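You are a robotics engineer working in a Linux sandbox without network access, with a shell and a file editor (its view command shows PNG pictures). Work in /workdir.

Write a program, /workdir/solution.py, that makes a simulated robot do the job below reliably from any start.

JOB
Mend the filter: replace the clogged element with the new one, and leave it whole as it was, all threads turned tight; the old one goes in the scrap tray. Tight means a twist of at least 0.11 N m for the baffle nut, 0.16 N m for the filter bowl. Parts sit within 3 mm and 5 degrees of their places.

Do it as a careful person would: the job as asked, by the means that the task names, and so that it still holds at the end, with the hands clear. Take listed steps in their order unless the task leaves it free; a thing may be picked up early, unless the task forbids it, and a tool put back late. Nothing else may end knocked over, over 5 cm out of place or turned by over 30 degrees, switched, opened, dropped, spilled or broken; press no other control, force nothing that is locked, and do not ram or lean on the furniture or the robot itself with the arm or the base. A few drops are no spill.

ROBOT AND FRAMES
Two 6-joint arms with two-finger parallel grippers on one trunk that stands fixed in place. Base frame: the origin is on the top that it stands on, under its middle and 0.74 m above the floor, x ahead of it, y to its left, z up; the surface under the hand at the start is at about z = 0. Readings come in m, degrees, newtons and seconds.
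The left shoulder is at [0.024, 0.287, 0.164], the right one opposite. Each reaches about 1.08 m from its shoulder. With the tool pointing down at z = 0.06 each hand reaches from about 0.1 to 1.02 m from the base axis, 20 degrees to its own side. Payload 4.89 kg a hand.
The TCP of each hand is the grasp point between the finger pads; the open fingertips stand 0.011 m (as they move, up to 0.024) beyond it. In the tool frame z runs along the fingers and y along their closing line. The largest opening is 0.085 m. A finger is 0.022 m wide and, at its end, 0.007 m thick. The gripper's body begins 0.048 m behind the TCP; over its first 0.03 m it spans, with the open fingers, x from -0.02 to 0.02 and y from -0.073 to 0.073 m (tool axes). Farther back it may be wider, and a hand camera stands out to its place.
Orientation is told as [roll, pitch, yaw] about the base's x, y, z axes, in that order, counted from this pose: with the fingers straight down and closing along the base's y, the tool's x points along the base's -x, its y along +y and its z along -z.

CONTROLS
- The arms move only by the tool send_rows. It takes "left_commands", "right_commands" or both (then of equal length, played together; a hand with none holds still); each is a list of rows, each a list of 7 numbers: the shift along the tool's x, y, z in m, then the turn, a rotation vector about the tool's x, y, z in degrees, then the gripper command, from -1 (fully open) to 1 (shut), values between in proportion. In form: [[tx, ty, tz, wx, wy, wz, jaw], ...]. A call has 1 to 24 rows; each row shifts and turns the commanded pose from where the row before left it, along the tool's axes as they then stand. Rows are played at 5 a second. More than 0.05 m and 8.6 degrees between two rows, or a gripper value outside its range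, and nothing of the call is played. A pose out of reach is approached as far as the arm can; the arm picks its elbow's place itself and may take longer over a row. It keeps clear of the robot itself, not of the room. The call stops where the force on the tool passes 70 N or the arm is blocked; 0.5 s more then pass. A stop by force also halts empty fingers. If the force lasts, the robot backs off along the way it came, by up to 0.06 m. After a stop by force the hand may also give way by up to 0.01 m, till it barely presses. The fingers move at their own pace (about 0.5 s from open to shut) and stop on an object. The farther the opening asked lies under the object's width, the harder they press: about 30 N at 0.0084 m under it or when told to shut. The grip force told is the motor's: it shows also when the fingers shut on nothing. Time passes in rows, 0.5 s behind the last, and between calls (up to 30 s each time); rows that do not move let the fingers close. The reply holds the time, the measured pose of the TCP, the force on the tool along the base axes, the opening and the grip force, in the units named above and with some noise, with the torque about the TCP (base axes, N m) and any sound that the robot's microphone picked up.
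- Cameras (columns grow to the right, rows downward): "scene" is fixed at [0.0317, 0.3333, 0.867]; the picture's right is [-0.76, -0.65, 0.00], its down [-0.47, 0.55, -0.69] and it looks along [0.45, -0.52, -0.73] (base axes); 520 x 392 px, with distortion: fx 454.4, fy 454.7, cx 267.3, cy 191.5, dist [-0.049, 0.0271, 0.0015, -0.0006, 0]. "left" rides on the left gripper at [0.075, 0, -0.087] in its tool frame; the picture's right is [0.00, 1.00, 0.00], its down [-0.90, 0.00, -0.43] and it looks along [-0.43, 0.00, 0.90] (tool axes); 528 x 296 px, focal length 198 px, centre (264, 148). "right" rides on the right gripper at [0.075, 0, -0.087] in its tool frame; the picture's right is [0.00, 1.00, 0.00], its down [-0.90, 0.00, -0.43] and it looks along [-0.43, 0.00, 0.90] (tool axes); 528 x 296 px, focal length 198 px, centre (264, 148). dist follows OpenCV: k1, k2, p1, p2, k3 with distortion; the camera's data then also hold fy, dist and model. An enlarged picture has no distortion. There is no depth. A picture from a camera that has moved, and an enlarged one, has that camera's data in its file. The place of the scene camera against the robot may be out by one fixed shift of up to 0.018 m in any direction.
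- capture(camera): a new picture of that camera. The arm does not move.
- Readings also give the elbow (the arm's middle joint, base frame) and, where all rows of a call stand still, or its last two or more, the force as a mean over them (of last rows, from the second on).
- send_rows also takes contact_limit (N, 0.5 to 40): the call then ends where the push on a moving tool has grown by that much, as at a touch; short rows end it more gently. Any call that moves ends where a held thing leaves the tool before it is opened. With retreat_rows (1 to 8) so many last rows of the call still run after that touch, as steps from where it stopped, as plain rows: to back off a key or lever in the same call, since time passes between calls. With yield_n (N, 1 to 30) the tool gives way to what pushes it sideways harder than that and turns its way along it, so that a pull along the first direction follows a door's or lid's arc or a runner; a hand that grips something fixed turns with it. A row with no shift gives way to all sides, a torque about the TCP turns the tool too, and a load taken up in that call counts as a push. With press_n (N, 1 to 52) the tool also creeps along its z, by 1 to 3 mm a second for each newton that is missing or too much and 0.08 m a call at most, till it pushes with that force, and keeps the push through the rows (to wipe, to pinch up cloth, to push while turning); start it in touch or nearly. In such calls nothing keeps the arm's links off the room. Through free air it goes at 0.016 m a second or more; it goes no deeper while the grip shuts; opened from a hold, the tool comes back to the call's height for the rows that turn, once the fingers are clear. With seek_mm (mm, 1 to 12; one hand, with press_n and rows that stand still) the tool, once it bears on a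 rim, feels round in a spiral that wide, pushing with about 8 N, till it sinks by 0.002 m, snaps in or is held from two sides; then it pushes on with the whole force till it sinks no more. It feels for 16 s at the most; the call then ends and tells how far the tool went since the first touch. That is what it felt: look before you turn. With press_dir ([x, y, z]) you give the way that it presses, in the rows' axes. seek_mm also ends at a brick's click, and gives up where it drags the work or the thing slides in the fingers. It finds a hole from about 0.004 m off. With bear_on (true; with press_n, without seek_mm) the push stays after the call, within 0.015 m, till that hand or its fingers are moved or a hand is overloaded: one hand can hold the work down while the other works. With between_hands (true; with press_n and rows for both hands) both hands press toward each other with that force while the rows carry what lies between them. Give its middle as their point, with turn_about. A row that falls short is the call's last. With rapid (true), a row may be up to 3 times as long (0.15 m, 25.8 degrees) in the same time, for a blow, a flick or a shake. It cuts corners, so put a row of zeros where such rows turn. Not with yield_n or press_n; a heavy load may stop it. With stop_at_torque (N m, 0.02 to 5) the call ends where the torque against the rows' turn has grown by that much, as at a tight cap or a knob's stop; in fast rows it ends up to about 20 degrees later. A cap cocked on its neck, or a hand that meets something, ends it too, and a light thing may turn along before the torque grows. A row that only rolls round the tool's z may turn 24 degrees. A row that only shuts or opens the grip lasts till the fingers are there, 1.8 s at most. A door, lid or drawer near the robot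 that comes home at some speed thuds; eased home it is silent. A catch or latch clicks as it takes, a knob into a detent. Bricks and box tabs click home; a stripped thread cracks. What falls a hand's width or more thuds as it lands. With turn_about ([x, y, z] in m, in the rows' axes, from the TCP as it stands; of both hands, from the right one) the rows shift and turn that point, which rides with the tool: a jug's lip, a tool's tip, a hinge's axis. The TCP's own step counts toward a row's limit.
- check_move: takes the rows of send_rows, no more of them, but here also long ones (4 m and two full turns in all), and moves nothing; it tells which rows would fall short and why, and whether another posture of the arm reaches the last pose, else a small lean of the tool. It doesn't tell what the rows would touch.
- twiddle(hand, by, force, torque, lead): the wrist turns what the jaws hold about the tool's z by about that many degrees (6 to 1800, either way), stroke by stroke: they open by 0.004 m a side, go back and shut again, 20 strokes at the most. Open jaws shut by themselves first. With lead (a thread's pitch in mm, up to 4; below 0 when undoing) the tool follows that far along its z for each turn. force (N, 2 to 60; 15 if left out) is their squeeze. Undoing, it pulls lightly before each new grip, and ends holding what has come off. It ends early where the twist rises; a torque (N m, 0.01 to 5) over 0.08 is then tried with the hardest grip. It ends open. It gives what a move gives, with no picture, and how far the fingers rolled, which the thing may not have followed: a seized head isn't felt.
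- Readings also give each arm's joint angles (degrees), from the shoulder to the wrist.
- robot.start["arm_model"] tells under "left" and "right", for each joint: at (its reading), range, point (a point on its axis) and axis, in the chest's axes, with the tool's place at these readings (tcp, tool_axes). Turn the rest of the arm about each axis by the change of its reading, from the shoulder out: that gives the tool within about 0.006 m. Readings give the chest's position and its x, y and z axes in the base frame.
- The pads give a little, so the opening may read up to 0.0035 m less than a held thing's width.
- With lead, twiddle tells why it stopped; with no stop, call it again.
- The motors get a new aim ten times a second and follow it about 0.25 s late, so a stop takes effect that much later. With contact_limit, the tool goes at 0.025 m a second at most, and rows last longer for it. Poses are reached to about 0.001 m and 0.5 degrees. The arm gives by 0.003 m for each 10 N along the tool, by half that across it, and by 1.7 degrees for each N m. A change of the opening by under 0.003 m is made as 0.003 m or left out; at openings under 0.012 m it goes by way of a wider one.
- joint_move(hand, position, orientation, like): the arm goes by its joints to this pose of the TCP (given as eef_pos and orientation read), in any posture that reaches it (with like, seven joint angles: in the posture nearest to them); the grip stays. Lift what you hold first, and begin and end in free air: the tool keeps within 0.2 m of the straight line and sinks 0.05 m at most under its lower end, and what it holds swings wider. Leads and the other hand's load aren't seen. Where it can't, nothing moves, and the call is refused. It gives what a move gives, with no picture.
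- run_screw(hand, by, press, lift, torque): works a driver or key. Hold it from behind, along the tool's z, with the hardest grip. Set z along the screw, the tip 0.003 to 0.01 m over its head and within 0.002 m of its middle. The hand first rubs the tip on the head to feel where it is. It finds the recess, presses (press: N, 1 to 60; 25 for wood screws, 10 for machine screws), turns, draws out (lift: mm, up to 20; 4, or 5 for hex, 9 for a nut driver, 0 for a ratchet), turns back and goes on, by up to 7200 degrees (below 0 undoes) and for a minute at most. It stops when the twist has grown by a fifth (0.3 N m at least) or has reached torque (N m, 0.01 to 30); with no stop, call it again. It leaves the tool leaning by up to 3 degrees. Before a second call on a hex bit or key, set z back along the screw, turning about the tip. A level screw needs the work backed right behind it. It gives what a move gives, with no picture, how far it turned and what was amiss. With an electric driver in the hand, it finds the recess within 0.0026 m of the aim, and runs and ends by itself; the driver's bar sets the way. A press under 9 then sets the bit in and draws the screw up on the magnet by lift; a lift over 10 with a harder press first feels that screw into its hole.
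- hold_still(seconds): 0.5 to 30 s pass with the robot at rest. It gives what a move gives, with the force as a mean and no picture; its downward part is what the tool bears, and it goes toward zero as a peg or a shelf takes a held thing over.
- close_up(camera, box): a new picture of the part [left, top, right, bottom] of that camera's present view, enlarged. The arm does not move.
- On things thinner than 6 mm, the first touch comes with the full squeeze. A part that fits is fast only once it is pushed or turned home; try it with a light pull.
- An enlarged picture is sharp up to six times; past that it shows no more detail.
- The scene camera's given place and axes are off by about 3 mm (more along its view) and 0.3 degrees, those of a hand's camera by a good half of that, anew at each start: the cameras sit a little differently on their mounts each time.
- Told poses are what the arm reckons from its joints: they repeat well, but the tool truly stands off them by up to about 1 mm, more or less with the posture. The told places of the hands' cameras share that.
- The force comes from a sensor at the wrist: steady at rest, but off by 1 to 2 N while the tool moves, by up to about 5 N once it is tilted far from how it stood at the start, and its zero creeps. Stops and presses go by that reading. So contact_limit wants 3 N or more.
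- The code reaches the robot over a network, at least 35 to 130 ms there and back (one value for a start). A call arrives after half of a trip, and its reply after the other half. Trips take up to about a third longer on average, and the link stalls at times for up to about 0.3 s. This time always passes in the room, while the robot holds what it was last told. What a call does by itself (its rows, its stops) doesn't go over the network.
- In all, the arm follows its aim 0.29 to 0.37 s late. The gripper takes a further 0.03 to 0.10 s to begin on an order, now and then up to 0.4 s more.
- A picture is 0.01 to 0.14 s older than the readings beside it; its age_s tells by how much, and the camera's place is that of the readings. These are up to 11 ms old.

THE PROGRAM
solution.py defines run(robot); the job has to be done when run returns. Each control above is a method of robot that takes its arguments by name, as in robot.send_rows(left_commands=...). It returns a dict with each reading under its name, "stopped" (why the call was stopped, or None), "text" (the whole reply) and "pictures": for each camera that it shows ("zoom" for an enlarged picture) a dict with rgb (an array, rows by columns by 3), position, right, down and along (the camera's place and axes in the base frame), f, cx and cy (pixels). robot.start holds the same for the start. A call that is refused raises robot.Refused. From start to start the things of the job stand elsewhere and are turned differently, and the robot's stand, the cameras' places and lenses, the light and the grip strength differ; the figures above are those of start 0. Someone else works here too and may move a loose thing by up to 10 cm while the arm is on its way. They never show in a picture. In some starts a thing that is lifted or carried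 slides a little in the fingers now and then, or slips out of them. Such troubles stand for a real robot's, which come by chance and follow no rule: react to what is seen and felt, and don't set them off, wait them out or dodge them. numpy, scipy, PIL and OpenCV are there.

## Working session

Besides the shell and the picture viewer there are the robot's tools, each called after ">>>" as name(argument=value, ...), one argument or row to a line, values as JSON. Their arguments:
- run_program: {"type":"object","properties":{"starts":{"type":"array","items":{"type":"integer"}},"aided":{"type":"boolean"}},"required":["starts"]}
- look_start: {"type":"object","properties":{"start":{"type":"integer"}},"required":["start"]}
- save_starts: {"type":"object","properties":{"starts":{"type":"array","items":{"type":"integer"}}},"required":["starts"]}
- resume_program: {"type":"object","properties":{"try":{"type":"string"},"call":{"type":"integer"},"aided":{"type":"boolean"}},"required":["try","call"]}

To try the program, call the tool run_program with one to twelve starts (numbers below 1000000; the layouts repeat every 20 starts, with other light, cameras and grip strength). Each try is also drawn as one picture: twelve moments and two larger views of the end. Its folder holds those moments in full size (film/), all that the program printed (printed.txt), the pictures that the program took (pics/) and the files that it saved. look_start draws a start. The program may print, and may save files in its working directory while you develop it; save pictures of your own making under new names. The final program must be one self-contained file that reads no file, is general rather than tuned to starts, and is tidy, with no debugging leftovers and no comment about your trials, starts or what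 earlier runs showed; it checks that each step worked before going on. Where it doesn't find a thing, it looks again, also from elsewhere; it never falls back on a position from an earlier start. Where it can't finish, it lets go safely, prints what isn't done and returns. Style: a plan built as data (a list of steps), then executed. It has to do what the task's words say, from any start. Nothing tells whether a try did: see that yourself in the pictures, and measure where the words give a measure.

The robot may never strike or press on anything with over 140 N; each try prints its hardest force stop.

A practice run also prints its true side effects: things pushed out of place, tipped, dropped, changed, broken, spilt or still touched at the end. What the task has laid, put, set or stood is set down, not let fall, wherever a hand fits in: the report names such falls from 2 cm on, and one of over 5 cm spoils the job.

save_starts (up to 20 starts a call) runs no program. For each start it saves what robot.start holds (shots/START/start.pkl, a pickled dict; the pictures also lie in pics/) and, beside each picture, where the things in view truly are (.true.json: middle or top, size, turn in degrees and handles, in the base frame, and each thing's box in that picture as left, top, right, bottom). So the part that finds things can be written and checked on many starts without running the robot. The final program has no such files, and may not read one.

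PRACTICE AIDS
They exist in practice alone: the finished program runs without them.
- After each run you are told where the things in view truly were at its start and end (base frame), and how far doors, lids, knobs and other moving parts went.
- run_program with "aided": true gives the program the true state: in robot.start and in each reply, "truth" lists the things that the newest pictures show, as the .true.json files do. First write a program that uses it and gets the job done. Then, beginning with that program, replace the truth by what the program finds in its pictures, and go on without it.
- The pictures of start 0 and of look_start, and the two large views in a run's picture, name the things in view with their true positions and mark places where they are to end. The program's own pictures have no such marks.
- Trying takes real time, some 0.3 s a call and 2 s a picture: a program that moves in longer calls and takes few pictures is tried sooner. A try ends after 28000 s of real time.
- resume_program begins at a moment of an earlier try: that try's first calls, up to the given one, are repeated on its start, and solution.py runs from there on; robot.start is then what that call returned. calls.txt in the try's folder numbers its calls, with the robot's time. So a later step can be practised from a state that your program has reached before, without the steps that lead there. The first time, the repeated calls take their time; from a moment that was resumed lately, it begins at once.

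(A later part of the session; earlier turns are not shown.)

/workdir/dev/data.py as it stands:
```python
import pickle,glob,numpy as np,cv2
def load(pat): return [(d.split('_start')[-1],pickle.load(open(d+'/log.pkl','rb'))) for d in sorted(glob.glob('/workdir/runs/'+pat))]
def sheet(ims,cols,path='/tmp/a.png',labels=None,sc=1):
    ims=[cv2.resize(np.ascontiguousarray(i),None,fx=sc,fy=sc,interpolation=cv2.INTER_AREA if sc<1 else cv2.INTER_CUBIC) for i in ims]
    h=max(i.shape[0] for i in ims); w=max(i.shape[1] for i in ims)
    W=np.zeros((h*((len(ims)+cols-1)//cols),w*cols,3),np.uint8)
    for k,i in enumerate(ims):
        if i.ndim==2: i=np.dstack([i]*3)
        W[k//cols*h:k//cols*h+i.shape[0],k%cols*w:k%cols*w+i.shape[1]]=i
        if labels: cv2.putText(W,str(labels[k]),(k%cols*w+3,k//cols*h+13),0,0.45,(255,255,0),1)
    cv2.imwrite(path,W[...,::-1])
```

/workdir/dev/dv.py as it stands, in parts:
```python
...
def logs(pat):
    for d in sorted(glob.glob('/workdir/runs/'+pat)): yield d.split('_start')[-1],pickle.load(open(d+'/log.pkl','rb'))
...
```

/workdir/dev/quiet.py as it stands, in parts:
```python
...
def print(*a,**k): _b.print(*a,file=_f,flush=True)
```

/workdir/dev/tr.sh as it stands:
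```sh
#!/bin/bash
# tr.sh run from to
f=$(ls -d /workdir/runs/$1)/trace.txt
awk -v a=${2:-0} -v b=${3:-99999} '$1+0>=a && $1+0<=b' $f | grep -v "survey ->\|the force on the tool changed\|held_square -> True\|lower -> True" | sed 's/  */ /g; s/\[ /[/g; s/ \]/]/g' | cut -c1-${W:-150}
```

>>> run_program(
  starts=[80,81,83,84,86,87,88,89,90,91,92,93],
  aided=true,
)

```text
start 80: the program ran to its end; ended at 1239 s after 570 calls; force stops 0; side effects: none; picture: runs/028_start80/film.png
truly, at the start (base frame, m): new element middle [0.287, -0.059, 0.018], turned -81.0 degrees; filter bowl middle [0.348, -0.1, 0.081], turned -90.0 degrees; bowl guard middle [0.348, -0.1, 0.065], turned -90.0 degrees; scrap tray top [0.335, 0.103, 0.004], turned -90.0 degrees; pallet leaflet middle [0.626, -0.55, 0.133], turned -90.0 degrees; filter leaflet middle [0.588, -0.074, 0.133], turned -94.0 degrees; pallet plate middle [0.318, -0.35, 0.022], turned -86.0 degrees; scrap tray middle [0.335, 0.103, 0.015], turned -90.0 degrees
truly, at the end (base frame, m): filter bowl middle [0.348, -0.1, 0.081], turned -163.0 degrees; bowl guard middle [0.348, -0.1, 0.065], turned -90.0 degrees; clogged element middle [0.334, 0.102, 0.022], turned -90.0 degrees; scrap tray top [0.335, 0.103, 0.004], turned -90.0 degrees; filter leaflet middle [0.588, -0.074, 0.133], turned -94.0 degrees; scrap tray middle [0.335, 0.103, 0.015], turned -90.0 degrees; pallet plate middle [0.318, -0.35, 0.022], turned -86.0 degrees
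The filter is mended.

start 81: the program ran to its end; ended at 1248 s after 562 calls; force stops 0; side effects: none; picture: runs/028_start81/film.png
truly, at the start (base frame, m): new element middle [0.26, -0.125, 0.018], turned -101.0 degrees; filter bowl middle [0.348, -0.1, 0.081], turned -90.0 degrees; bowl guard middle [0.348, -0.1, 0.065], turned -90.0 degrees; scrap tray top [0.309, 0.121, 0.004], turned -65.0 degrees; filter leaflet middle [0.539, -0.071, 0.133], turned -92.0 degrees; scrap tray middle [0.309, 0.121, 0.015], turned -65.0 degrees; pallet leaflet middle [0.626, -0.55, 0.133], turned -90.0 degrees; pallet plate middle [0.318, -0.35, 0.022], turned -86.0 degrees
truly, at the end (base frame, m): filter bowl middle [0.348, -0.1, 0.081], turned -124.0 degrees; bowl guard middle [0.348, -0.1, 0.065], turned -89.0 degrees; clogged element middle [0.308, 0.12, 0.022], turned -60.0 degrees; scrap tray top [0.309, 0.121, 0.004], turned -65.0 degrees; filter leaflet middle [0.539, -0.071, 0.133], turned -92.0 degrees; scrap tray middle [0.309, 0.121, 0.015], turned -65.0 degrees; pallet plate middle [0.318, -0.35, 0.022], turned -86.0 degrees
The filter is mended.

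start 83: the program ran to its end; ended at 1701 s after 966 calls; force stops 0; side effects: none; picture: runs/028_start83/film.png
truly, at the start (base frame, m): new element middle [0.369, -0.033, 0.018], turned 80.0 degrees; filter bowl middle [0.348, 0.05, 0.081], turned -90.0 degrees; bowl guard middle [0.348, 0.05, 0.065], turned -90.0 degrees; scrap tray top [0.314, 0.212, 0.004], turned -118.0 degrees; filter leaflet middle [0.585, 0.133, 0.133], turned -89.0 degrees; pallet plate middle [0.318, -0.2, 0.022], turned -86.0 degrees; pallet leaflet middle [0.627, -0.4, 0.133], turned -90.0 degrees
truly, at the end (base frame, m): filter bowl middle [0.348, 0.05, 0.081], turned -38.0 degrees; bowl guard middle [0.348, 0.05, 0.065], turned -148.0 degrees; clogged element middle [0.312, 0.208, 0.022], turned -120.0 degrees; scrap tray top [0.314, 0.212, 0.004], turned -118.0 degrees; filter leaflet middle [0.585, 0.133, 0.133], turned -89.0 degrees; scrap tray middle [0.314, 0.212, 0.015], turned -118.0 degrees; pallet plate middle [0.318, -0.2, 0.022], turned -86.0 degrees
The filter is mended.

start 84: the program ran to its end; ended at 1943 s after 1542 calls; force stops 0; side effects: none; picture: runs/028_start84/film.png
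truly, at the start (base frame, m): new element middle [0.357, -0.122, 0.018], turned -100.0 degrees; filter bowl middle [0.298, -0.05, 0.081], turned -90.0 degrees; bowl guard middle [0.298, -0.05, 0.065], turned -90.0 degrees; scrap tray top [0.29, 0.158, 0.004], turned -91.0 degrees; filter leaflet middle [0.523, -0.016, 0.133], turned -92.0 degrees; pallet leaflet middle [0.576, -0.5, 0.133], turned -90.0 degrees; pallet plate middle [0.268, -0.3, 0.022], turned -86.0 degrees; scrap tray middle [0.29, 0.158, 0.015], turned -91.0 degrees
truly, at the end (base frame, m): new element middle [0.357, -0.122, 0.018], turned -100.0 degrees; baffle nut middle [0.298, -0.05, 0.088], turned -90.0 degrees; filter bowl middle [0.114, 0.022, 0.025], turned -84.0 degrees; bowl guard middle [0.181, -0.056, 0.029], turned -90.0 degrees; clogged element middle [0.298, -0.05, 0.063], turned -90.0 degrees; scrap tray top [0.29, 0.158, 0.004], turned -91.0 degrees; scrap tray middle [0.29, 0.158, 0.015], turned -91.0 degrees
Stopped: it keeps going wrong with the bowl. Not done: unscrew the bowl; unscrew the baffle nut; put the clogged element in the scrap tray; fit the new element; screw the baffle nut on tight; screw the bowl on tight; put the guard back.

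start 86: the program ran to its end; ended at 2303 s after 1679 calls; force stops 0; side effects: none; picture: runs/028_start86/film.png
truly, at the start (base frame, m): new element middle [0.204, -0.042, 0.018], turned -61.0 degrees; filter bowl middle [0.348, 0.05, 0.081], turned -90.0 degrees; bowl guard middle [0.348, 0.05, 0.065], turned -90.0 degrees; scrap tray top [0.233, 0.123, 0.004], turned -109.0 degrees; pallet leaflet middle [0.627, -0.4, 0.133], turned -90.0 degrees; pallet plate middle [0.318, -0.2, 0.022], turned -86.0 degrees; filter leaflet middle [0.535, 0.135, 0.133], turned -99.0 degrees
truly, at the end (base frame, m): new element middle [0.286, 0.064, 0.015], turned -1.0 degrees; baffle nut middle [0.389, 0.276, 0.008], turned 94.0 degrees; filter bowl middle [0.205, -0.12, 0.045], turned -88.0 degrees; bowl guard middle [0.284, -0.065, 0.029], turned -150.0 degrees; clogged element middle [0.231, 0.119, 0.022], turned -90.0 degrees; scrap tray top [0.233, 0.123, 0.004], turned -109.0 degrees; scrap tray middle [0.233, 0.123, 0.015], turned -109.0 degrees; filter leaflet middle [0.535, 0.135, 0.133], turned -99.0 degrees; pallet plate middle [0.318, -0.2, 0.022], turned -86.0 degrees
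Stopped: it keeps going wrong with the new element. Not done: fit the new element; screw the baffle nut on tight; screw the bowl on tight; put the guard back.

start 87: the program ran to its end; ended at 1137 s after 491 calls; force stops 0; side effects: none; picture: runs/028_start87/film.png
truly, at the start (base frame, m): new element middle [0.239, -0.183, 0.018], turned -17.0 degrees; filter bowl middle [0.298, -0.05, 0.081], turned -90.0 degrees; bowl guard middle [0.298, -0.05, 0.065], turned -90.0 degrees; scrap tray top [0.263, 0.162, 0.004], turned -64.0 degrees; filter leaflet middle [0.501, -0.056, 0.133], turned -91.0 degrees; pallet leaflet middle [0.576, -0.5, 0.133], turned -90.0 degrees; pallet plate middle [0.268, -0.3, 0.022], turned -86.0 degrees; scrap tray middle [0.263, 0.162, 0.015], turned -64.0 degrees
truly, at the end (base frame, m): filter bowl middle [0.298, -0.05, 0.081], turned -131.0 degrees; bowl guard middle [0.298, -0.05, 0.065], turned -89.0 degrees; clogged element middle [0.261, 0.159, 0.022], turned -123.0 degrees; scrap tray top [0.263, 0.162, 0.004], turned -64.0 degrees; filter leaflet middle [0.501, -0.056, 0.133], turned -91.0 degrees; scrap tray middle [0.263, 0.162, 0.015], turned -64.0 degrees; pallet plate middle [0.268, -0.3, 0.022], turned -86.0 degrees
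The filter is mended.

start 88: the program ran to its end; ended at 832 s after 375 calls; force stops 0; side effects: none; picture: runs/028_start88/film.png
truly, at the start (base frame, m): new element middle [0.322, 0.015, 0.018], turned 64.0 degrees; filter bowl middle [0.298, -0.05, 0.081], turned -90.0 degrees; bowl guard middle [0.298, -0.05, 0.065], turned -90.0 degrees; scrap tray top [0.144, 0.053, 0.004], turned -101.0 degrees; filter leaflet middle [0.521, -0.009, 0.133], turned -99.0 degrees; pallet leaflet middle [0.576, -0.5, 0.133], turned -90.0 degrees; pallet plate middle [0.268, -0.3, 0.022], turned -86.0 degrees
truly, at the end (base frame, m): new element middle [0.298, -0.05, 0.063], turned -12.0 degrees; baffle nut middle [0.298, -0.05, 0.088], turned 88.0 degrees; filter bowl middle [0.416, 0.419, 0.025], turned 59.0 degrees; bowl guard middle [0.185, -0.094, 0.029], turned -90.0 degrees; clogged element middle [0.144, 0.052, 0.022], turned -89.0 degrees; scrap tray top [0.142, 0.052, 0.004], turned -100.0 degrees; filter leaflet middle [0.521, -0.009, 0.133], turned -99.0 degrees; scrap tray middle [0.142, 0.052, 0.015], turned -100.0 degrees
Stopped: the hand can't get there with the bowl. Not done: screw the bowl on tight; put the guard back.

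start 89: the program ran to its end; ended at 1048 s after 470 calls; force stops 0; side effects: clogged element was dropped, not set down; picture: runs/028_start89/film.png
truly, at the start (base frame, m): new element middle [0.304, -0.117, 0.018], turned 106.0 degrees; filter bowl middle [0.348, -0.05, 0.081], turned -90.0 degrees; bowl guard middle [0.348, -0.05, 0.065], turned -90.0 degrees; scrap tray top [0.26, 0.1, 0.004], turned -109.0 degrees; filter leaflet middle [0.563, 0.066, 0.133], turned -88.0 degrees; pallet leaflet middle [0.626, -0.5, 0.133], turned -90.0 degrees; pallet plate middle [0.318, -0.3, 0.022], turned -86.0 degrees; scrap tray middle [0.26, 0.1, 0.015], turned -109.0 degrees
truly, at the end (base frame, m): filter bowl middle [0.348, -0.05, 0.081], turned -106.0 degrees; bowl guard middle [0.348, -0.05, 0.065], turned -90.0 degrees; clogged element middle [0.267, 0.089, 0.022], turned -90.0 degrees; scrap tray top [0.26, 0.1, 0.004], turned -109.0 degrees; filter leaflet middle [0.563, 0.066, 0.133], turned -88.0 degrees; scrap tray middle [0.26, 0.1, 0.015], turned -109.0 degrees; pallet plate middle [0.318, -0.3, 0.022], turned -86.0 degrees
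The filter is mended.

start 90: the program ran to its end; ended at 2830 s after 2091 calls; force stops 0; side effects: none; picture: runs/028_start90/film.png
truly, at the start (base frame, m): new element middle [0.28, -0.129, 0.018], turned 62.0 degrees; filter bowl middle [0.298, -0.05, 0.081], turned -90.0 degrees; bowl guard middle [0.298, -0.05, 0.065], turned -90.0 degrees; pallet leaflet middle [0.576, -0.5, 0.133], turned -90.0 degrees; filter leaflet middle [0.487, -0.018, 0.133], turned -92.0 degrees
truly, at the end (base frame, m): new element middle [0.28, -0.129, 0.018], turned 62.0 degrees; baffle nut middle [0.382, -0.057, 0.008], turned 67.0 degrees; filter bowl middle [0.195, 0.026, 0.045], turned -89.0 degrees; bowl guard middle [0.298, 0.074, 0.029], turned 134.0 degrees; clogged element middle [0.299, -0.05, 0.063], turned -93.0 degrees; scrap tray top [0.394, 0.136, 0.004], turned 170.0 degrees; filter leaflet middle [0.538, -0.024, 0.133], turned -108.0 degrees; scrap tray middle [0.394, 0.136, 0.015], turned 170.0 degrees; pallet plate middle [0.268, -0.3, 0.022], turned -86.0 degrees
Stopped: it keeps going wrong with the nut. Not done: unscrew the baffle nut; put the clogged element in the scrap tray; fit the new element; screw the baffle nut on tight; screw the bowl on tight; put the guard back.

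start 91: the program ran to its end; ended at 1146 s after 520 calls; force stops 0; side effects: none; picture: runs/028_start91/film.png
truly, at the start (base frame, m): new element middle [0.238, -0.071, 0.018], turned 97.0 degrees; filter bowl middle [0.348, 0.0, 0.081], turned -90.0 degrees; bowl guard middle [0.348, 0.0, 0.065], turned -90.0 degrees; scrap tray top [0.381, 0.191, 0.004], turned -87.0 degrees; filter leaflet middle [0.577, 0.05, 0.133], turned -81.0 degrees; pallet leaflet middle [0.627, -0.45, 0.133], turned -90.0 degrees; scrap tray middle [0.381, 0.191, 0.015], turned -87.0 degrees; pallet plate middle [0.318, -0.25, 0.022], turned -86.0 degrees
truly, at the end (base frame, m): filter bowl middle [0.348, 0.0, 0.081], turned -82.0 degrees; bowl guard middle [0.348, 0.0, 0.065], turned -98.0 degrees; clogged element middle [0.382, 0.19, 0.022], turned -90.0 degrees; scrap tray top [0.381, 0.191, 0.004], turned -87.0 degrees; filter leaflet middle [0.577, 0.05, 0.133], turned -81.0 degrees; scrap tray middle [0.381, 0.191, 0.015], turned -87.0 degrees; pallet plate middle [0.318, -0.25, 0.022], turned -86.0 degrees
The filter is mended.

start 92: the program ran to its end; ended at 2154 s after 1745 calls; force stops 0; side effects: clogged element was dropped, not set down; picture: runs/028_start92/film.png
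truly, at the start (base frame, m): new element middle [0.235, -0.092, 0.018], turned 55.0 degrees; filter bowl middle [0.348, 0.0, 0.081], turned -90.0 degrees; bowl guard middle [0.348, 0.0, 0.065], turned -90.0 degrees; scrap tray top [0.259, 0.171, 0.004], turned -102.0 degrees; filter leaflet middle [0.577, 0.102, 0.133], turned -89.0 degrees; pallet leaflet middle [0.627, -0.45, 0.133], turned -90.0 degrees
truly, at the end (base frame, m): new element middle [0.235, -0.092, 0.018], turned 55.0 degrees; baffle nut middle [0.364, 0.115, 0.008], turned 62.0 degrees; filter bowl middle [0.351, -0.114, 0.045], turned -108.0 degrees; bowl guard middle [0.202, -0.012, 0.029], turned -90.0 degrees; clogged element middle [0.31, 0.065, 0.015], turned 108.0 degrees; scrap tray top [0.268, 0.161, 0.004], turned -99.0 degrees; scrap tray middle [0.268, 0.161, 0.015], turned -99.0 degrees; filter leaflet middle [0.577, 0.102, 0.133], turned -89.0 degrees; pallet plate middle [0.318, -0.25, 0.022], turned -86.0 degrees
Stopped: it keeps going wrong with the old element. Not done: put the clogged element in the scrap tray; fit the new element; screw the baffle nut on tight; screw the bowl on tight; put the guard back.

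start 93: the program ran to its end; ended at 2102 s after 1580 calls; force stops 0; side effects: none; picture: runs/028_start93/film.png
truly, at the start (base frame, m): new element middle [0.277, -0.137, 0.018], turned 135.0 degrees; filter bowl middle [0.298, -0.05, 0.081], turned -90.0 degrees; bowl guard middle [0.298, -0.05, 0.065], turned -90.0 degrees; scrap tray top [0.267, 0.105, 0.004], turned -109.0 degrees; filter leaflet middle [0.499, 0.076, 0.133], turned -95.0 degrees; pallet leaflet middle [0.576, -0.5, 0.133], turned -90.0 degrees; scrap tray middle [0.267, 0.105, 0.015], turned -109.0 degrees; pallet plate middle [0.268, -0.3, 0.022], turned -86.0 degrees
truly, at the end (base frame, m): new element middle [0.267, -0.136, 0.018], turned 131.0 degrees; baffle nut middle [0.298, -0.05, 0.088], turned -90.0 degrees; filter bowl middle [0.332, -0.135, 0.025], turned 177.0 degrees; bowl guard middle [0.181, -0.055, 0.029], turned -89.0 degrees; pallet plate middle [0.268, -0.3, 0.022], turned -86.0 degrees; filter leaflet middle [0.499, 0.076, 0.133], turned -95.0 degrees; scrap tray middle [0.267, 0.105, 0.015], turned -109.0 degrees
Stopped: it keeps going wrong with the bowl. Not done: unscrew the bowl; unscrew the baffle nut; put the clogged element in the scrap tray; fit the new element; screw the baffle nut on tight; screw the bowl on tight; put the guard back.
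```

```bash
cd /workdir/dev; for s in 84 93; do echo == $s; head -1 ../runs/028_start$s/trace.txt; t=$(grep INJECT ../runs/028_start$s/trace.txt | grep -v STOP| grep bowl | head -1 | awk '{print $1}'); W=140 ./tr.sh 028_start$s $t | head -32; done
```

```text
== 84
   0.0  DROPS {('bowl', 'take_off'): 0.09213807117625394, ('guard', 'put_on'): 0.23545323782400251}
 272.5 INJECT ('bowl', 'take_off') [0.2603, -0.0188, 0.1713] 0.0
 272.5 approach RAISES Astray 
 272.5 park RAISES Astray 
 272.5 find bowl
 308.8 search bowl <7>
 327.2 inspect -> ([0.1135 0.022 0.0243] [0.9937 0.1118 -0.0062] 0.753) err [-0.5 0. -0.7] tilt 90/90
 327.2 search -> [0.1135 0.022 0.0243] err [-0.5 0. -0.7] tilt 90/90 q 0.75
 327.2 pick_up bowl
 334.2 approach -> [0.1227 0.0231 0.0335 0. 45. 6.4197] 
 335.3 confirm -> [0.1137 0.0222 0.0243] err [-0.3 0.2 -0.7] tilt 90/90 q 0.73
 340.2 confirm -> [0.1138 0.0224 0.0243] err [-0.2 0.4 -0.7] tilt 90/90 q 0.72
 348.2 pick_up RAISES Astray 
 348.2 find bowl
 383.9 search bowl <7>
 402.6 inspect -> ([0.1136 0.0219 0.0246] [0.9938 0.1109 -0.0059] 0.829) err [-0.4 -0.1 -0.4] tilt 90/90
 402.6 search -> [0.1136 0.0219 0.0246] err [-0.4 -0.1 -0.4] tilt 90/90 q 0.83
 402.6 pick_up bowl
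 409.8 approach -> [0.1227 0.023 0.0338 0. 45. 6.3683] 
 410.8 confirm -> [0.1137 0.0223 0.0246] err [-0.3 0.3 -0.4] tilt 90/90 q 0.77
 414.8 confirm -> [0.1138 0.022 0.0246] err [-0.2 0. -0.4] tilt 90/90 q 0.78
 423.7 pick_up RAISES Astray 
 423.7 find bowl
 459.3 search bowl <7>
 478.6 inspect -> ([0.1133 0.0222 0.0243] [0.9939 0.1105 -0.0029] 0.826) err [-0.7 0.2 -0.7] tilt 90/90
 478.6 search -> [0.1133 0.0222 0.0243] err [-0.7 0.2 -0.7] tilt 90/90 q 0.83
 478.6 pick_up bowl
 485.9 approach -> [0.1225 0.0232 0.0335 0. 45. 6.3457] 
 487.0 confirm -> [0.1137 0.0225 0.0243] err [-0.3 0.5 -0.7] tilt 90/90 q 0.75
 491.9 confirm -> [0.1139 0.0225 0.0243] err [-0.1 0.5 -0.7] tilt 90/90 q 0.76
 496.2 pick_up RAISES Astray 
 496.2 find bowl
 531.8 search bowl <7>
== 93
   0.0  DROPS {('new element', 'put_on'): 0.15532395872202218, ('guard', 'take_off'): 0.047682622106909864}
 0.0 DROPS {('new element', 'put_on'): 0.15532395872202218, ('guard', 'take_off'): 0.047682622106909864}
 0.0 carry_out look_round located new element
 56.6 find_filter -> [0.2982 -0.0498 0.0805] err [0.2 0.2 -0.5] tilt 0/0 cam [-0.4 -0.3 -0.6 2.4 0.8 0.5] windows 29.1
 56.6 search new element <7>
 77.9 anyhow -> ([0.2771 -0.1371 0.0176] [-0.0109 -0.0072 0.9999] 0.410) err [0.1 -0.1 -0.4] tilt 1/0
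 77.9 inspect -> ([0.2773 -0.1371 0.0176] [-0. -0. 1.] 0.456) err [0.3 -0.1 -0.4] tilt 0/0
 77.9 search -> [0.2773 -0.1371 0.0176] err [0.3 -0.1 -0.4] tilt 0/0 q 0.41
 77.9 carry_out take_off set_aside guard
 77.9 pick_up guard
 85.8 approach -> [0.2982 -0.0498 0.084 0. 0. 0.] 
 103.9 SOUND heard: pop
 103.9 park
 105.0 measure_load -> True [0.1 0. 19.4] [0. -0. -1.] err [0.2 -0.1 -0.4] tilt 0/0 q 0.73
 105.0 INJECT ('guard', 'take_off') [0.2975, -0.0494, 0.1563] 0.0
 105.0 approach RAISES Astray 
 105.0 park RAISES Astray 
 105.0 find guard
 141.3 search guard <7>
 157.1 inspect -> ([0.298 -0.0499 0.0652] [-0. 0. 1.] 0.600) err [-0. 0.1 -0.8] tilt 0/0
 157.1 search -> [0.298 -0.0499 0.0652] err [-0. 0.1 -0.8] tilt 0/0 q 0.23
 157.1 pick_up guard
 162.1 approach -> [0.298 -0.0499 0.0842 0. 0. 0.] 
 171.1 park
 172.1 measure_load -> True [0.1 0. 19.1] [-0. 0. -1.] err [0.4 0.2 -0.7] tilt 0/0 q 0.62
 178.2 approach -> [0.1801 -0.055 0.0481 0. -0. 0.] 
 184.8 confirm -> [0.1807 -0.0549 0.029] err [-0.3 0.1 0.] tilt 0/0 q 0.91
 184.8 carry_out take_off set_aside bowl
 184.8 pick_up bowl
 190.5 approach -> [0.2982 -0.0498 0.09 0. 0. 0.] 
 208.5 unscrew bowl
 274.7 twiddle -1125.0 -731.0 None [0.2978, -0.0498, 0.0943] [-0.1, 0.4, -169.9] 0.0729
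 333.2 twiddle -394.0 -394.0 None [0.2983, -0.0499, 0.0973] [0.2, -0.5, 44.0] 0.0729
```

```bash
cd /workdir/dev; W=140 ./tr.sh 028_start93 333 620| head -42; grep -n "" ../runs/028_start84/calls.txt | awk '$0 ~ / 34[0-9]\./' | cut -c1-220 | head
```

```text
 333.2 twiddle -394.0 -394.0 None [0.2983, -0.0499, 0.0973] [0.2, -0.5, 44.0] 0.0729
 337.2 park
 338.2 measure_load -> True [0.4 0. 11.1] [0.01 -0. -1.] err [-0.3 0.1 -0.4] tilt 0/0 q 0.84
 344.5 STOP send_rows stopped in row 6 (right hand): the held thing left the tool; the commanded pose is now the [0.3509, -0.1849, 0.1691] [
 344.5 SOUND heard: thud
 344.5 approach RAISES Astray 
 344.5 park RAISES Astray 
 344.5 find bowl
 377.1 search bowl <7>
 397.6 inspect -> ([0.3319 -0.1352 0.0244] [0.0604 0.9981 0.0075] 0.627) err [-0.1 -0.2 -0.6] tilt 90/90
 397.6 search -> [0.3319 -0.1352 0.0244] err [-0.1 -0.2 -0.6] tilt 90/90 q 0.63
 397.6 pick_up bowl
 405.7 approach -> [0.3319 -0.1352 0.0374 0. 0. -93.4648] 
 406.8 confirm -> [0.332 -0.1352 0.0244] err [0. -0.2 -0.6] tilt 90/90 q 0.64
 408.8 confirm -> [0.3319 -0.1355 0.0244] err [-0.1 -0.5 -0.6] tilt 90/90 q 0.67
 416.9 pick_up RAISES Astray 
 416.9 find bowl
 451.8 search bowl <7>
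 472.3 anyhow -> ([0.3321 -0.1352 0.0247] [0.0538 0.9985 0.0085] 0.497) err [0.1 -0.2 -0.3] tilt 90/90
 472.3 inspect -> ([0.332 -0.1352 0.0247] [0.051 0.9987 0.0062] 0.500) err [0. -0.2 -0.3] tilt 90/90
 472.3 search -> [0.332 -0.1352 0.0247] err [0. -0.2 -0.3] tilt 90/90 q 0.50
 472.3 pick_up bowl
 487.7 approach -> [0.332 -0.1352 0.0377 0. 0. -92.9221] 
 488.8 confirm -> [0.3318 -0.1352 0.0247] err [-0.2 -0.2 -0.3] tilt 90/90 q 0.64
 490.8 confirm -> [0.3319 -0.1353 0.0247] err [-0.1 -0.3 -0.3] tilt 90/90 q 0.65
 495.3 pick_up RAISES Astray 
 495.3 find bowl
 530.2 search bowl <7>
 552.1 inspect -> ([0.3318 -0.1352 0.0252] [0.0588 0.9983 0.0008] 0.578) err [-0.2 -0.2 0.2] tilt 90/90
 552.1 search -> [0.3318 -0.1352 0.0252] err [-0.2 -0.2 0.2] tilt 90/90 q 0.58
 552.1 pick_up bowl
 560.4 approach -> [0.3318 -0.1352 0.0382 0. 0. -93.3709] 
 561.4 confirm -> [0.332 -0.1351 0.0252] err [0. -0.1 0.2] tilt 90/90 q 0.54
 562.6 confirm -> [0.3321 -0.1352 0.0252] err [0.1 -0.2 0.2] tilt 90/90 q 0.57
 566.1 pick_up RAISES Astray 
 566.1 find bowl
 601.1 search bowl <7>
185:185 340.2 s hold_still
186:186 340.3 s close_up
187:187 341.3 s send_rows
188:188 342.2 s send_rows
189:189 343.2 s send_rows
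190:190 344.1 s send_rows
191:191 348.2 s send_rows
192:192 349.1 s send_rows
193:193 349.2 s check_move
```

```bash
cd /workdir/dev; awk '$1>=405 && $1<=417' ../runs/028_start93/trace.txt | cut -c1-220; awk '$1>=488 && $1<=496' ../runs/028_start93/trace.txt | grep STOP| cut -c1-220; awk '$1>=340 && $1<=349' ../runs/028_start84/trace.txt | cut -c1-220; cat > x.py <<'E'
from dv import *
ims=[];lab=[]
for r,ts in (('93',(408.8,397.6)),('84',(340.2,327.2))):
  for s,log in logs('028_start'+r):
    for t in ts:
        e=min(log,key=lambda e:abs(e['t']-t)); ims.append(e['zoom']['rgb']); lab.append(f"{s} {e['t']}")
sheet(ims,2,labels=lab,sc=1.2)
E
python x.py
```

```text
 405.7    approach -> [  0.3319  -0.1352   0.0374   0.       0.     -93.4648] 
 406.8    confirm ->  [ 0.332  -0.1352  0.0244] err [ 0.  -0.2 -0.6] tilt 90/90 q 0.64
 408.8    confirm ->  [ 0.3319 -0.1355  0.0244] err [-0.1 -0.5 -0.6] tilt 90/90 q 0.67
 416.9    STOP send_rows stopped in row 15 (right hand): the force on the tool changed by as much as was asked; the [0.3323, -0.1357, 0.0513] [0.2, 0.2, 2.0]
 416.9    pick_up RAISES Astray 
 416.9   find bowl
 495.3    STOP send_rows stopped in row 15 (right hand): the force on the tool changed by as much as was asked; the [0.3324, -0.1355, 0.0506] [0.4, 0.0, -0.1]
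 340.2    confirm ->  [0.1138 0.0224 0.0243] err [-0.2  0.4 -0.7] tilt 90/90 q 0.72
 348.2    STOP send_rows stopped in row 17 (right hand): the force on the tool changed by as much as was asked; the [0.1225, 0.0235, 0.0446] [-0.5, -0.5, -0.4]
 348.2    pick_up RAISES Astray 
 348.2   find bowl
```

View /tmp/a.png

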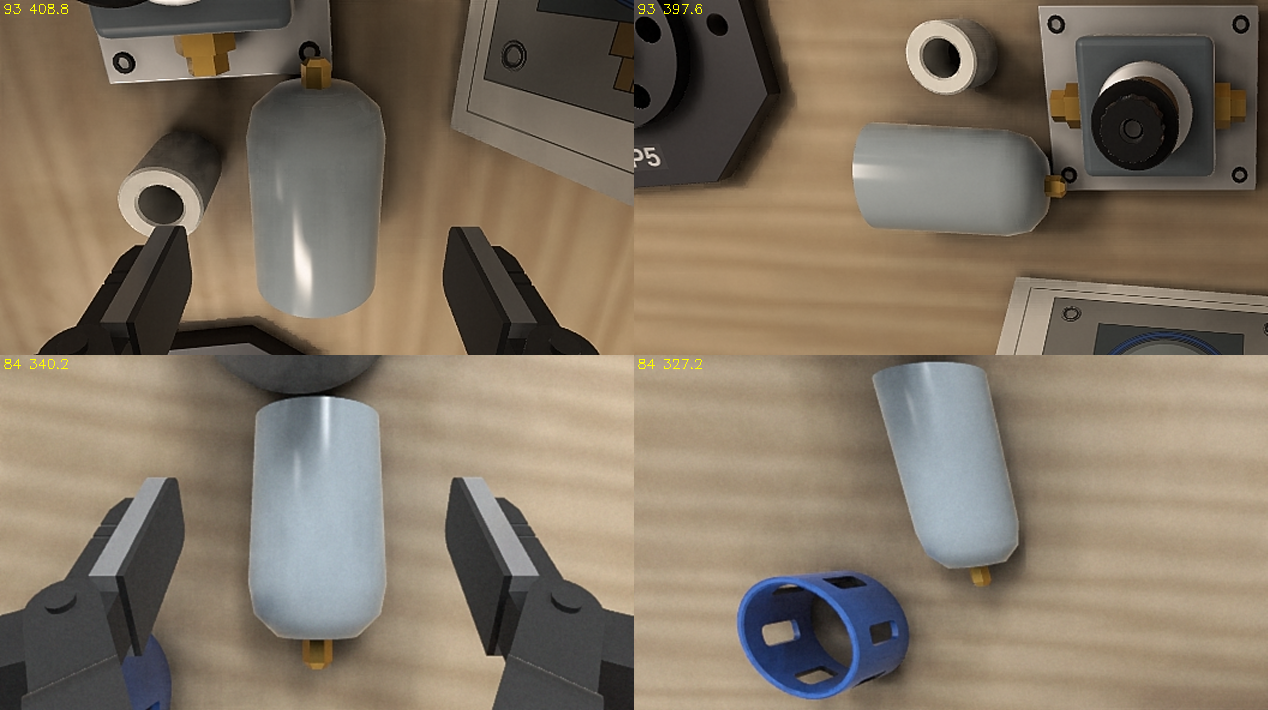

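```bash
cd /workdir/dev; cat > tr2.sh <<'E'
#!/bin/bash
# tr2.sh run from to : events only
f=$(ls -d /workdir/runs/$1)/trace.txt
awk -v a=${2:-0} -v b=${3:-99999} '$1+0>=a && $1+0<=b' $f | grep -v "survey ->\|held_square -> True\|lower -> True\|search [a-z]\|anyhow ->\|inspect ->\|find [a-z]\|yaw_as\|DROPS" | sed 's/stopped in row.*hand): the force on the tool changed by as much as was asked; the/touch/; s/stopped in row.*hand)://; s/the commanded pose.*now the//; s/  */ /g; s/\[ /[/g; s/ \]/]/g' | cut -c1-${W:-130}
E
chmod +x tr2.sh; for s in 86 88 90 92; do echo == $s; grep INJECT ../runs/028_start$s/trace.txt | cut -c1-100; done; t=$(grep INJECT ../runs/028_start86/trace.txt | tail -1 | awk '{print $1}'); ./tr2.sh 028_start86 $t | head -24;  t=$(grep INJECT ../runs/028_start90/trace.txt | tail -1 | awk '{print $1}'); ./tr2.sh 028_start90 $t | head -30
```

```text
== 86
 539.4   INJECT ('old element', 'scrap') [0.2303, 0.1183, 0.1105] 0.0
 620.9   INJECT ('new element', 'put_on') [0.3079, 0.0243, 0.1497] 0.0
== 88
 773.7   INJECT ('bowl', 'put_on') [0.2786, 0.0625, 0.1679] 0.0
== 90
 109.6    INJECT ('guard', 'take_off') [0.2042, -0.07, 0.1922] 0.0
1041.6    INJECT ('nut', 'take_off') [0.3174, 0.0632, 0.1401] 0.0
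== 92
  94.4    INJECT ('guard', 'take_off') [0.2809, 0.0006, 0.1925] 0.0
 555.9   INJECT ('old element', 'scrap') [0.2918, 0.1051, 0.1504] 0.0
 620.9 INJECT ('new element', 'put_on') [0.3079, 0.0243, 0.1497] 0.0
 677.1 search -> [0.2867 0.0638 0.0129] err [0.7 -0.2 -2.1] tilt 90/90 q 0.62
 677.1 pick_up new element
 689.1 approach -> [0.2868 0.073 0.027 0. 45. 89.1785] 
 690.2 confirm -> [0.2865 0.0636 0.0129] err [0.5 -0.4 -2.1] tilt 90/90 q 0.80
 695.4 confirm -> [0.2864 0.0636 0.0129] err [0.4 -0.4 -2.1] tilt 90/90 q 0.73
 701.9 STOP send_rows touch [0.2856, 0.0727, 0.0515] [-3.1, -1.6, 1.2]
 701.9 pick_up RAISES Astray 
 757.4 search -> [0.2862 0.0641 0.0138] err [0.2 0.1 -1.2] tilt 90/90 q 0.65
 757.4 pick_up new element
 765.9 approach -> [0.2863 0.0732 0.028 0. 45. 89.4288] 
 767.0 confirm -> [0.2863 0.0636 0.0138] err [0.3 -0.4 -1.2] tilt 90/90 q 0.85
 769.1 confirm -> [0.2861 0.064 0.0138] err [0.1 0. -1.2] tilt 90/90 q 0.86
 776.7 STOP send_rows touch [0.2852, 0.0733, 0.0517] [-3.2, -1.5, 0.6]
 776.7 pick_up RAISES Astray 
 832.9 search -> [0.2864 0.064 0.0137] err [0.4 0. -1.3] tilt 90/90 q 0.68
 832.9 pick_up new element
 841.4 approach -> [0.2865 0.0732 0.0279 0. 45. 89.3858] 
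 842.4 confirm -> [0.2865 0.0639 0.0137] err [0.5 -0.1 -1.3] tilt 90/90 q 0.83
 844.6 confirm -> [0.2863 0.0639 0.0137] err [0.3 -0.1 -1.3] tilt 90/90 q 0.87
 851.7 STOP send_rows touch [0.2862, 0.0731, 0.0577] [-2.1, -1.1, 1.5]
 851.7 pick_up RAISES Astray 
 907.8 search -> [0.2867 0.0639 0.0142] err [0.7 -0.1 -0.8] tilt 90/90 q 0.61
 907.8 pick_up new element
1041.6 INJECT ('nut', 'take_off') [0.3174, 0.0632, 0.1401] 0.0
1041.6 approach RAISES Astray 
1041.6 park RAISES Astray 
1100.2 search -> [0.3818 -0.0566 0.0067] err [-0.2 0.4 -1.3] tilt 180/180 q 0.74
1100.2 pick_up nut
1111.5 approach -> [0.3726 -0.0566 0.0284 0. 45. 180.] 
1112.6 confirm -> [0.3826 -0.0566 0.0067] err [0.6 0.4 -1.3] tilt 180/180 q 0.98
1117.6 confirm -> [0.3826 -0.0568 0.0067] err [0.6 0.2 -1.3] tilt 180/180 q 0.98
1119.3 STOP send_rows touch [0.3728, -0.0567, 0.0514] [1.2, -0.1, -1.0]
1119.3 pick_up RAISES Astray 
1177.5 search -> [0.382 -0.0564 0.0058] err [-0. 0.6 -2.2] tilt 180/180 q 0.78
1177.5 pick_up nut
1179.5 noreach# 31 right hand would fall short: row 6, 7, 8 (row 6: joint 6 at its end (1 is at the shoulder); short by 0.002 m an
1188.8 approach -> [0.3728 -0.0564 0.0276 0. 45. 180.] 
1189.9 confirm -> [0.3828 -0.0568 0.0058] err [0.8 0.2 -2.2] tilt 180/180 q 0.89
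1192.1 confirm -> [0.3828 -0.057 0.0058] err [0.8 -0. -2.2] tilt 180/180 q 0.85
1198.3 STOP send_rows touch [0.3741, -0.057, 0.0528] [1.1, -0.2, 0.4]
1198.3 pick_up RAISES Astray 
1258.5 search -> [0.3816 -0.0564 0.0068] err [-0.4 0.6 -1.2] tilt 180/180 q 0.59
1258.5 pick_up nut
1269.3 approach -> [0.3727 -0.054 0.0285 0. 45. 165.] 
1270.4 confirm -> [0.3826 -0.0568 0.0068] err [0.6 0.2 -1.2] tilt 180/180 q 0.97
1274.5 confirm -> [0.3826 -0.0566 0.0068] err [0.6 0.4 -1.2] tilt 180/180 q 0.97
1280.8 STOP send_rows touch [0.3734, -0.0552, 0.0504] [0.3, -0.3, 0.1]
1280.8 pick_up RAISES Astray 
1339.7 search -> [0.3819 -0.0564 0.0058] err [-0.1 0.6 -2.2] tilt 180/180 q 0.72
1339.7 pick_up nut
1351.1 approach -> [0.3727 -0.0564 0.0276 0. 45. 180.] 
1352.2 confirm -> [0.3828 -0.0564 0.0058] err [0.8 0.6 -2.2] tilt 180/180 q 0.82
1357.2 confirm -> [0.3828 -0.0567 0.0058] err [0.8 0.3 -2.2] tilt 180/180 q 0.83
```

```bash
cd /workdir/dev; ./tr2.sh 028_start92 555 | head -14; ./tr2.sh 028_start88 773 | head -8; ./tr2.sh 028_start90 109 1041 | grep -v "confirm\|measure_load" | head -50; cat > x.py <<'E'
from dv import *
ims=[];lab=[]
for r,ts in (('86',(677.1,695.4)),('90',(1100,1117.6)),('92',(612,630))):
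  for s,log in logs('028_start'+r):
    for t in ts:
        e=min(log,key=lambda e:abs(e['t']-t)); ims.append(e['zoom']['rgb']); lab.append(f"{s} {e['t']}")
sheet(ims,2,labels=lab,sc=1.0)
E
python x.py
```

```text
 555.9 INJECT ('old element', 'scrap') [0.2918, 0.1051, 0.1504] 0.0
 555.9 approach RAISES Astray 
 602.6 search -> [0.3033 0.0839 0.0155] err [-0.7 -0.1 0.5] tilt 90/90 q 0.62
 602.6 pick_up old element
 609.3 approach -> [0.2946 0.081 0.0296 0. -45. 18.8372] 
 610.4 confirm -> [0.304 0.0837 0.0155] err [0. -0.3 0.5] tilt 90/90 q 0.69
 612.4 confirm -> [0.3038 0.0836 0.0155] err [-0.2 -0.4 0.5] tilt 90/90 q 0.66
 619.5 STOP send_rows touch [0.2944, 0.0808, 0.0489] [3.6, -3.2, 2.5]
 619.5 pick_up RAISES Astray 
 665.2 search -> [0.3047 0.0796 0.0147] err [-0.3 0.6 -0.3] tilt 90/90 q 0.56
 665.2 pick_up old element
 666.9 noreach# 1 right hand would fall short: row 4, 5, 6, 7 (row 4: joint 6 at its end (1 is at the shoulder); short by 0.001 m 
 676.5 approach -> [0.296 0.0766 0.0288 0. 45. 198.5247] 
 677.6 confirm -> [0.3055 0.0794 0.0147] err [0.5 0.4 -0.3] tilt 90/90 q 0.76
 773.7 INJECT ('bowl', 'put_on') [0.2786, 0.0625, 0.1679] 0.0
 826.6 search -> [0.4159 0.4188 0.0252] err [-0.1 -0.2 0.2] tilt 90/90 q 0.72
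 826.6 pick_up bowl
 828.9 noreach# 1 right hand would fall short: row 4, 5, 6 (row 4: joint 3 at its end (1 is at the shoulder); short by 0.068 m and
 828.9 noreach# 11 right hand would fall short: row 6, 7, 8, 9, 10, 11, 12 (row 6: joint 6 at its end (1 is at the shoulder); shor
 828.9 noreach# 21 right hand would fall short: row 6, 7, 8 (row 6: the arm would meet the other arm; short by 0.054 m and 0.0 deg
 828.9 noreach# 31 right hand would fall short: row 3, 4 (row 3: joint 3 at its end (1 is at the shoulder); short by 0.019 m and 0
 828.9 noreach# 41 right hand would fall short: row 6, 7, 8, 9, 10, 11, 12 (row 6: joint 6 at its end (1 is at the shoulder); shor
 109.6 INJECT ('guard', 'take_off') [0.2042, -0.07, 0.1922] 0.0
 109.6 approach RAISES Astray 
 109.6 park RAISES Astray 
 162.1 search -> [0.1981 0.001 0.0273] err [-0.9 1. -1.7] tilt 90/90 q 0.72
 162.1 pick_up guard
 170.8 approach -> [0.1961 -0.008 0.0365 0. -45. 76.912] 
 181.2 STOP send_rows touch [0.1968, -0.0061, 0.041] [1.0, 1.8, 0.6]
 181.2 pick_up RAISES Astray 
 234.2 search -> [0.1984 0.0012 0.0278] err [-0.6 1.2 -1.2] tilt 90/90 q 0.74
 234.2 pick_up guard
 243.6 approach -> [0.1963 -0.0078 0.037 0. -45. 76.9107] 
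 252.6 STOP send_rows touch [0.197, -0.007, 0.0411] [1.6, 1.8, 0.1]
 252.6 pick_up RAISES Astray 
 305.7 search -> [0.1984 0.0012 0.0283] err [-0.6 1.2 -0.7] tilt 90/90 q 0.69
 305.7 pick_up guard
 307.9 noreach# 1 right hand would fall short: row 5 (row 5: the arm would meet the robot's body; short by 0.049 m and 0.0 degrees
 315.0 approach -> [0.1969 -0.0052 0.0396 0. -30. 76.9452] 
 338.1 park
 346.2 approach -> [0.1782 -0.0705 0.0432 0. 45. 90.] 
 349.7 STOP send_rows touch [0.1788, -0.0705, 0.0388] [0.2, -1.3, 0.8]
 353.5 lower RAISES Astray 
 353.5 park RAISES Astray 
 406.3 search -> [0.1827 -0.0828 0.028] err [-0.3 0.2 -1.] tilt 90/90 q 0.79
 406.3 pick_up guard
 408.4 noreach# 11 right hand would fall short: row 4, 5, 6, 7, 8, 9, 10 (row 4: joint 6 at its end (1 is at the shoulder); short 
 416.2 approach -> [0.1827 -0.0862 0.0405 0. 15. -89.4124] 
 436.3 park
 443.7 approach -> [0.2433 0.0674 0.0442 0. 14.7147 -90.] 
 446.7 STOP send_rows touch [0.2448, 0.0687, 0.0428] [0.5, 0.2, 0.6]
 450.5 pick_up guard
 456.7 approach -> [0.2495 0.0647 0.0384 0. 30. -90.1435] 
 479.8 park
 486.8 approach -> [0.2341 0.0743 0.043 0. -45. -30.] 
 487.9 STOP send_rows touch [0.2341, 0.0756, 0.0704] [1.3, -1.3, -1.5]
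 488.9 lower -> False 
 488.9 pick_up guard
 488.9 park
 495.8 approach -> [0.2884 0.1333 0.043 0. -45. 0.] 
 497.3 STOP send_rows touch [0.2885, 0.1328, 0.0691] [1.0, -0.2, -2.5]
 498.2 lower -> False 
 498.2 pick_up guard
 498.2 park
 499.3 noreach# 21 right hand would fall short: row 2, 3, 4 (row 2: the arm would meet the other arm; short by 0.116 m and 0.0 deg
 506.3 approach -> [0.3858 0.2727 0.043 0. -45. 30.] 
 507.7 STOP send_rows touch [0.3851, 0.2728, 0.0674] [0.7, 1.5, -0.8]
 508.6 lower -> False 
 508.6 pick_up guard
 508.6 park
 514.0 approach -> [0.3258 0.1977 0.043 0. -45. 30.] 
 515.5 STOP send_rows touch [0.3269, 0.1981, 0.0672] [0.9, 0.7, -2.4]
```

View /tmp/a.png

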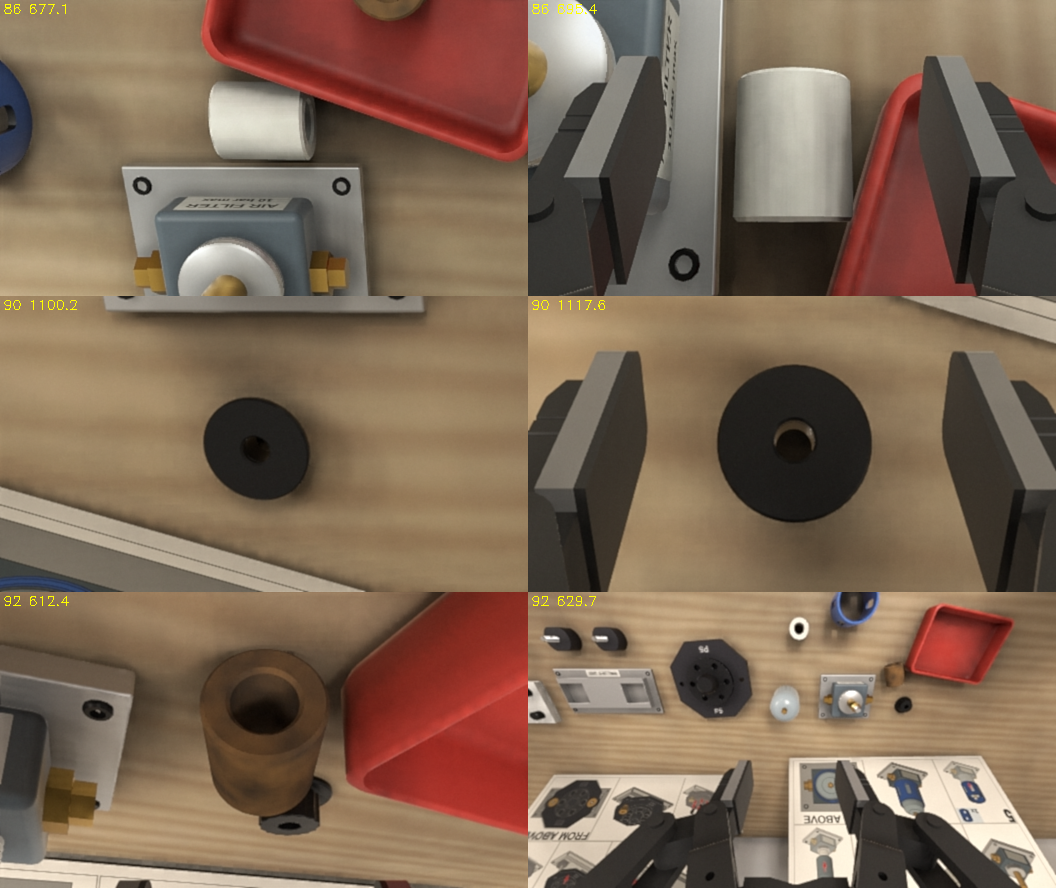

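```bash
cd /workdir/runs; ls -d */ | wc -l; for f in */trace.txt; do n=$(grep -c "stopped in row.*left the tool" $f); [ $n -gt 0 ] && { echo "$f"; grep -B6 "stopped in row.*left the tool" $f | grep "pick_up [a-z]\|carry_out\|left the tool\|measure_load\|approach" | sed 's/STOP send_rows stopped in row.*now the//; s/  */ /g' | cut -c1-110 | grep -A1 -B1 "^[ 0-9.]* \[" | head -8; }; done; ls */trace.txt | wc -l
```

```text
88
016_start42/trace.txt
016_start44/trace.txt
016_start51/trace.txt
025_start60/trace.txt
 365.9 measure_load -> True [-0.1 0.1 9.3] [ 0. -0. -1.] err [-0. 0.6 0.4] tilt 0/0 q 0.60
 374.3 [0.2255, 0.0002, 0.1047] [0.6, -0.3, 1.8]
025_start66/trace.txt
 131.6 measure_load -> True [ 1. -0. 18.9] [-0. 0. -1.] err [ 0.3 0.8 -0.1] tilt 0/0 q 0.63
 140.5 [0.2854, -0.0606, 0.0841] [-0.1, 0.0, 0.8]
026_start79/trace.txt
1284.0 measure_load -> True [ 0.4 -0.1 19.7] [-0. -0. -1.] err [ 0.3 -0.6 0.1] tilt 0/180 q 0.80
1291.4 [0.3279, -0.011, 0.1917] [-1.8, 1.1, -0.4]
028_start83/trace.txt
 181.3 measure_load -> True [ 0.9 -0. 13.9] [ 0.71 0. -0.71] err [-0.4 0.2 0. ] tilt 90/90 q 0.86
 184.2 [0.2282, -0.0004, 0.151] [2.6, 1.2, 2.8]
028_start93/trace.txt
 338.2 measure_load -> True [ 0.4 0. 11.1] [ 0.01 -0. -1. ] err [-0.3 0.1 -0.4] tilt 0/0 q 0.84
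 344.5 [0.3509, -0.1849, 0.1691] [-0.5, 0.7, 0.1]
60
```

```bash
cd /workdir/dev; ./tr2.sh 028_start90 315 520 | grep "measure_load\|confirm" | head -20; ls ../runs/028_start90/film; python -c "
import cv2;print(cv2.imread('/workdir/runs/028_start90/film.png').shape)"
```

```text
 316.1 confirm -> [0.199 0.0009 0.0283] err [0. 0.9 -0.7] tilt 90/90 q 0.80
 321.1 confirm -> [0.1989 0.001 0.0283] err [-0.1 1. -0.7] tilt 90/90 q 0.79
 339.2 measure_load -> True [-0.7 -1.8 14.2] [0.86 0.01 -0.5] err [0. 0.9 -0.7] tilt 90/90 q 0.79
 353.5 confirm RAISES Astray 
 417.3 confirm -> [0.1833 -0.0833 0.028] err [0.3 -0.3 -1.] tilt 90/90 q 0.73
 420.5 confirm -> [0.1832 -0.0832 0.028] err [0.2 -0.2 -1.] tilt 90/90 q 0.73
 437.4 measure_load -> True [-1.4 1.7 15.8] [-0.97 0. -0.25] err [-0.3 -0.5 -1.5] tilt 90/90 q 0.72
 450.5 confirm -> [0.2495 0.0712 0.0271] err [-0.5 0.2 -1.9] tilt 90/90 q 0.72
 457.9 confirm -> [0.2495 0.0714 0.0271] err [-0.5 0.4 -1.9] tilt 90/90 q 0.74
 462.0 confirm -> [0.2497 0.0714 0.0271] err [-0.3 0.4 -1.9] tilt 90/90 q 0.72
 480.9 measure_load -> True [-1. 1.7 15.4] [-0.86 0. -0.5] err [0. -0.6 0.3] tilt 90/90 q 0.61
 490.0 measure_load -> False [-1. 1.7 15.4] [-0.86 0. -0.5] err [0. 0.5 1.] tilt 15/111 q 0.22
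 499.3 measure_load -> False [-1. 1.7 15.4] [-0.86 0. -0.5] err [-0.5 0.4 1.3] tilt 15/110 q 0.16
 509.7 measure_load -> False [-1. 1.7 15.4] [-0.86 0. -0.5] err [-0. 0.1 1.1] tilt 14/110 q 0.20
 517.6 measure_load -> False [-1. 1.7 15.4] [-0.86 0. -0.5] err [0.1 -0.3 1.2] tilt 14/110 q 0.19
00_0s.png
01_46s.png
02_136s.png
03_213s.png
04_336s.png
05_516s.png
06_919s.png
07_1168s.png
08_1445s.png
09_1778s.png
10_2426s.png
11_2830s.png
(1000, 1280, 3)
```

```bash
cd /workdir/dev; cat > x.py <<'E'
from dv import *
ims=[];lab=[]
for r,ts in (('90',(339.2,353.5,437.4,480.9,490,499.3)),):
  for s,log in logs('028_start'+r):
    for t in ts:
        e=min(log,key=lambda e:abs(e['t']-t)); ims.append(e['zoom']['rgb']); lab.append(f"{s} {e['t']} {e['a']} {e['opening']}")
ims.append(cv2.imread('../runs/028_start90/film/05_516s.png')[...,::-1]); lab.append('film')
ims.append(cv2.imread('../runs/028_start90/film/04_336s.png')[...,::-1]); lab.append('film')
print(ims[-1].shape)
sheet(ims,2,labels=lab,sc=1.0)
E
python x.py
```

```text
(400, 640, 3)
```

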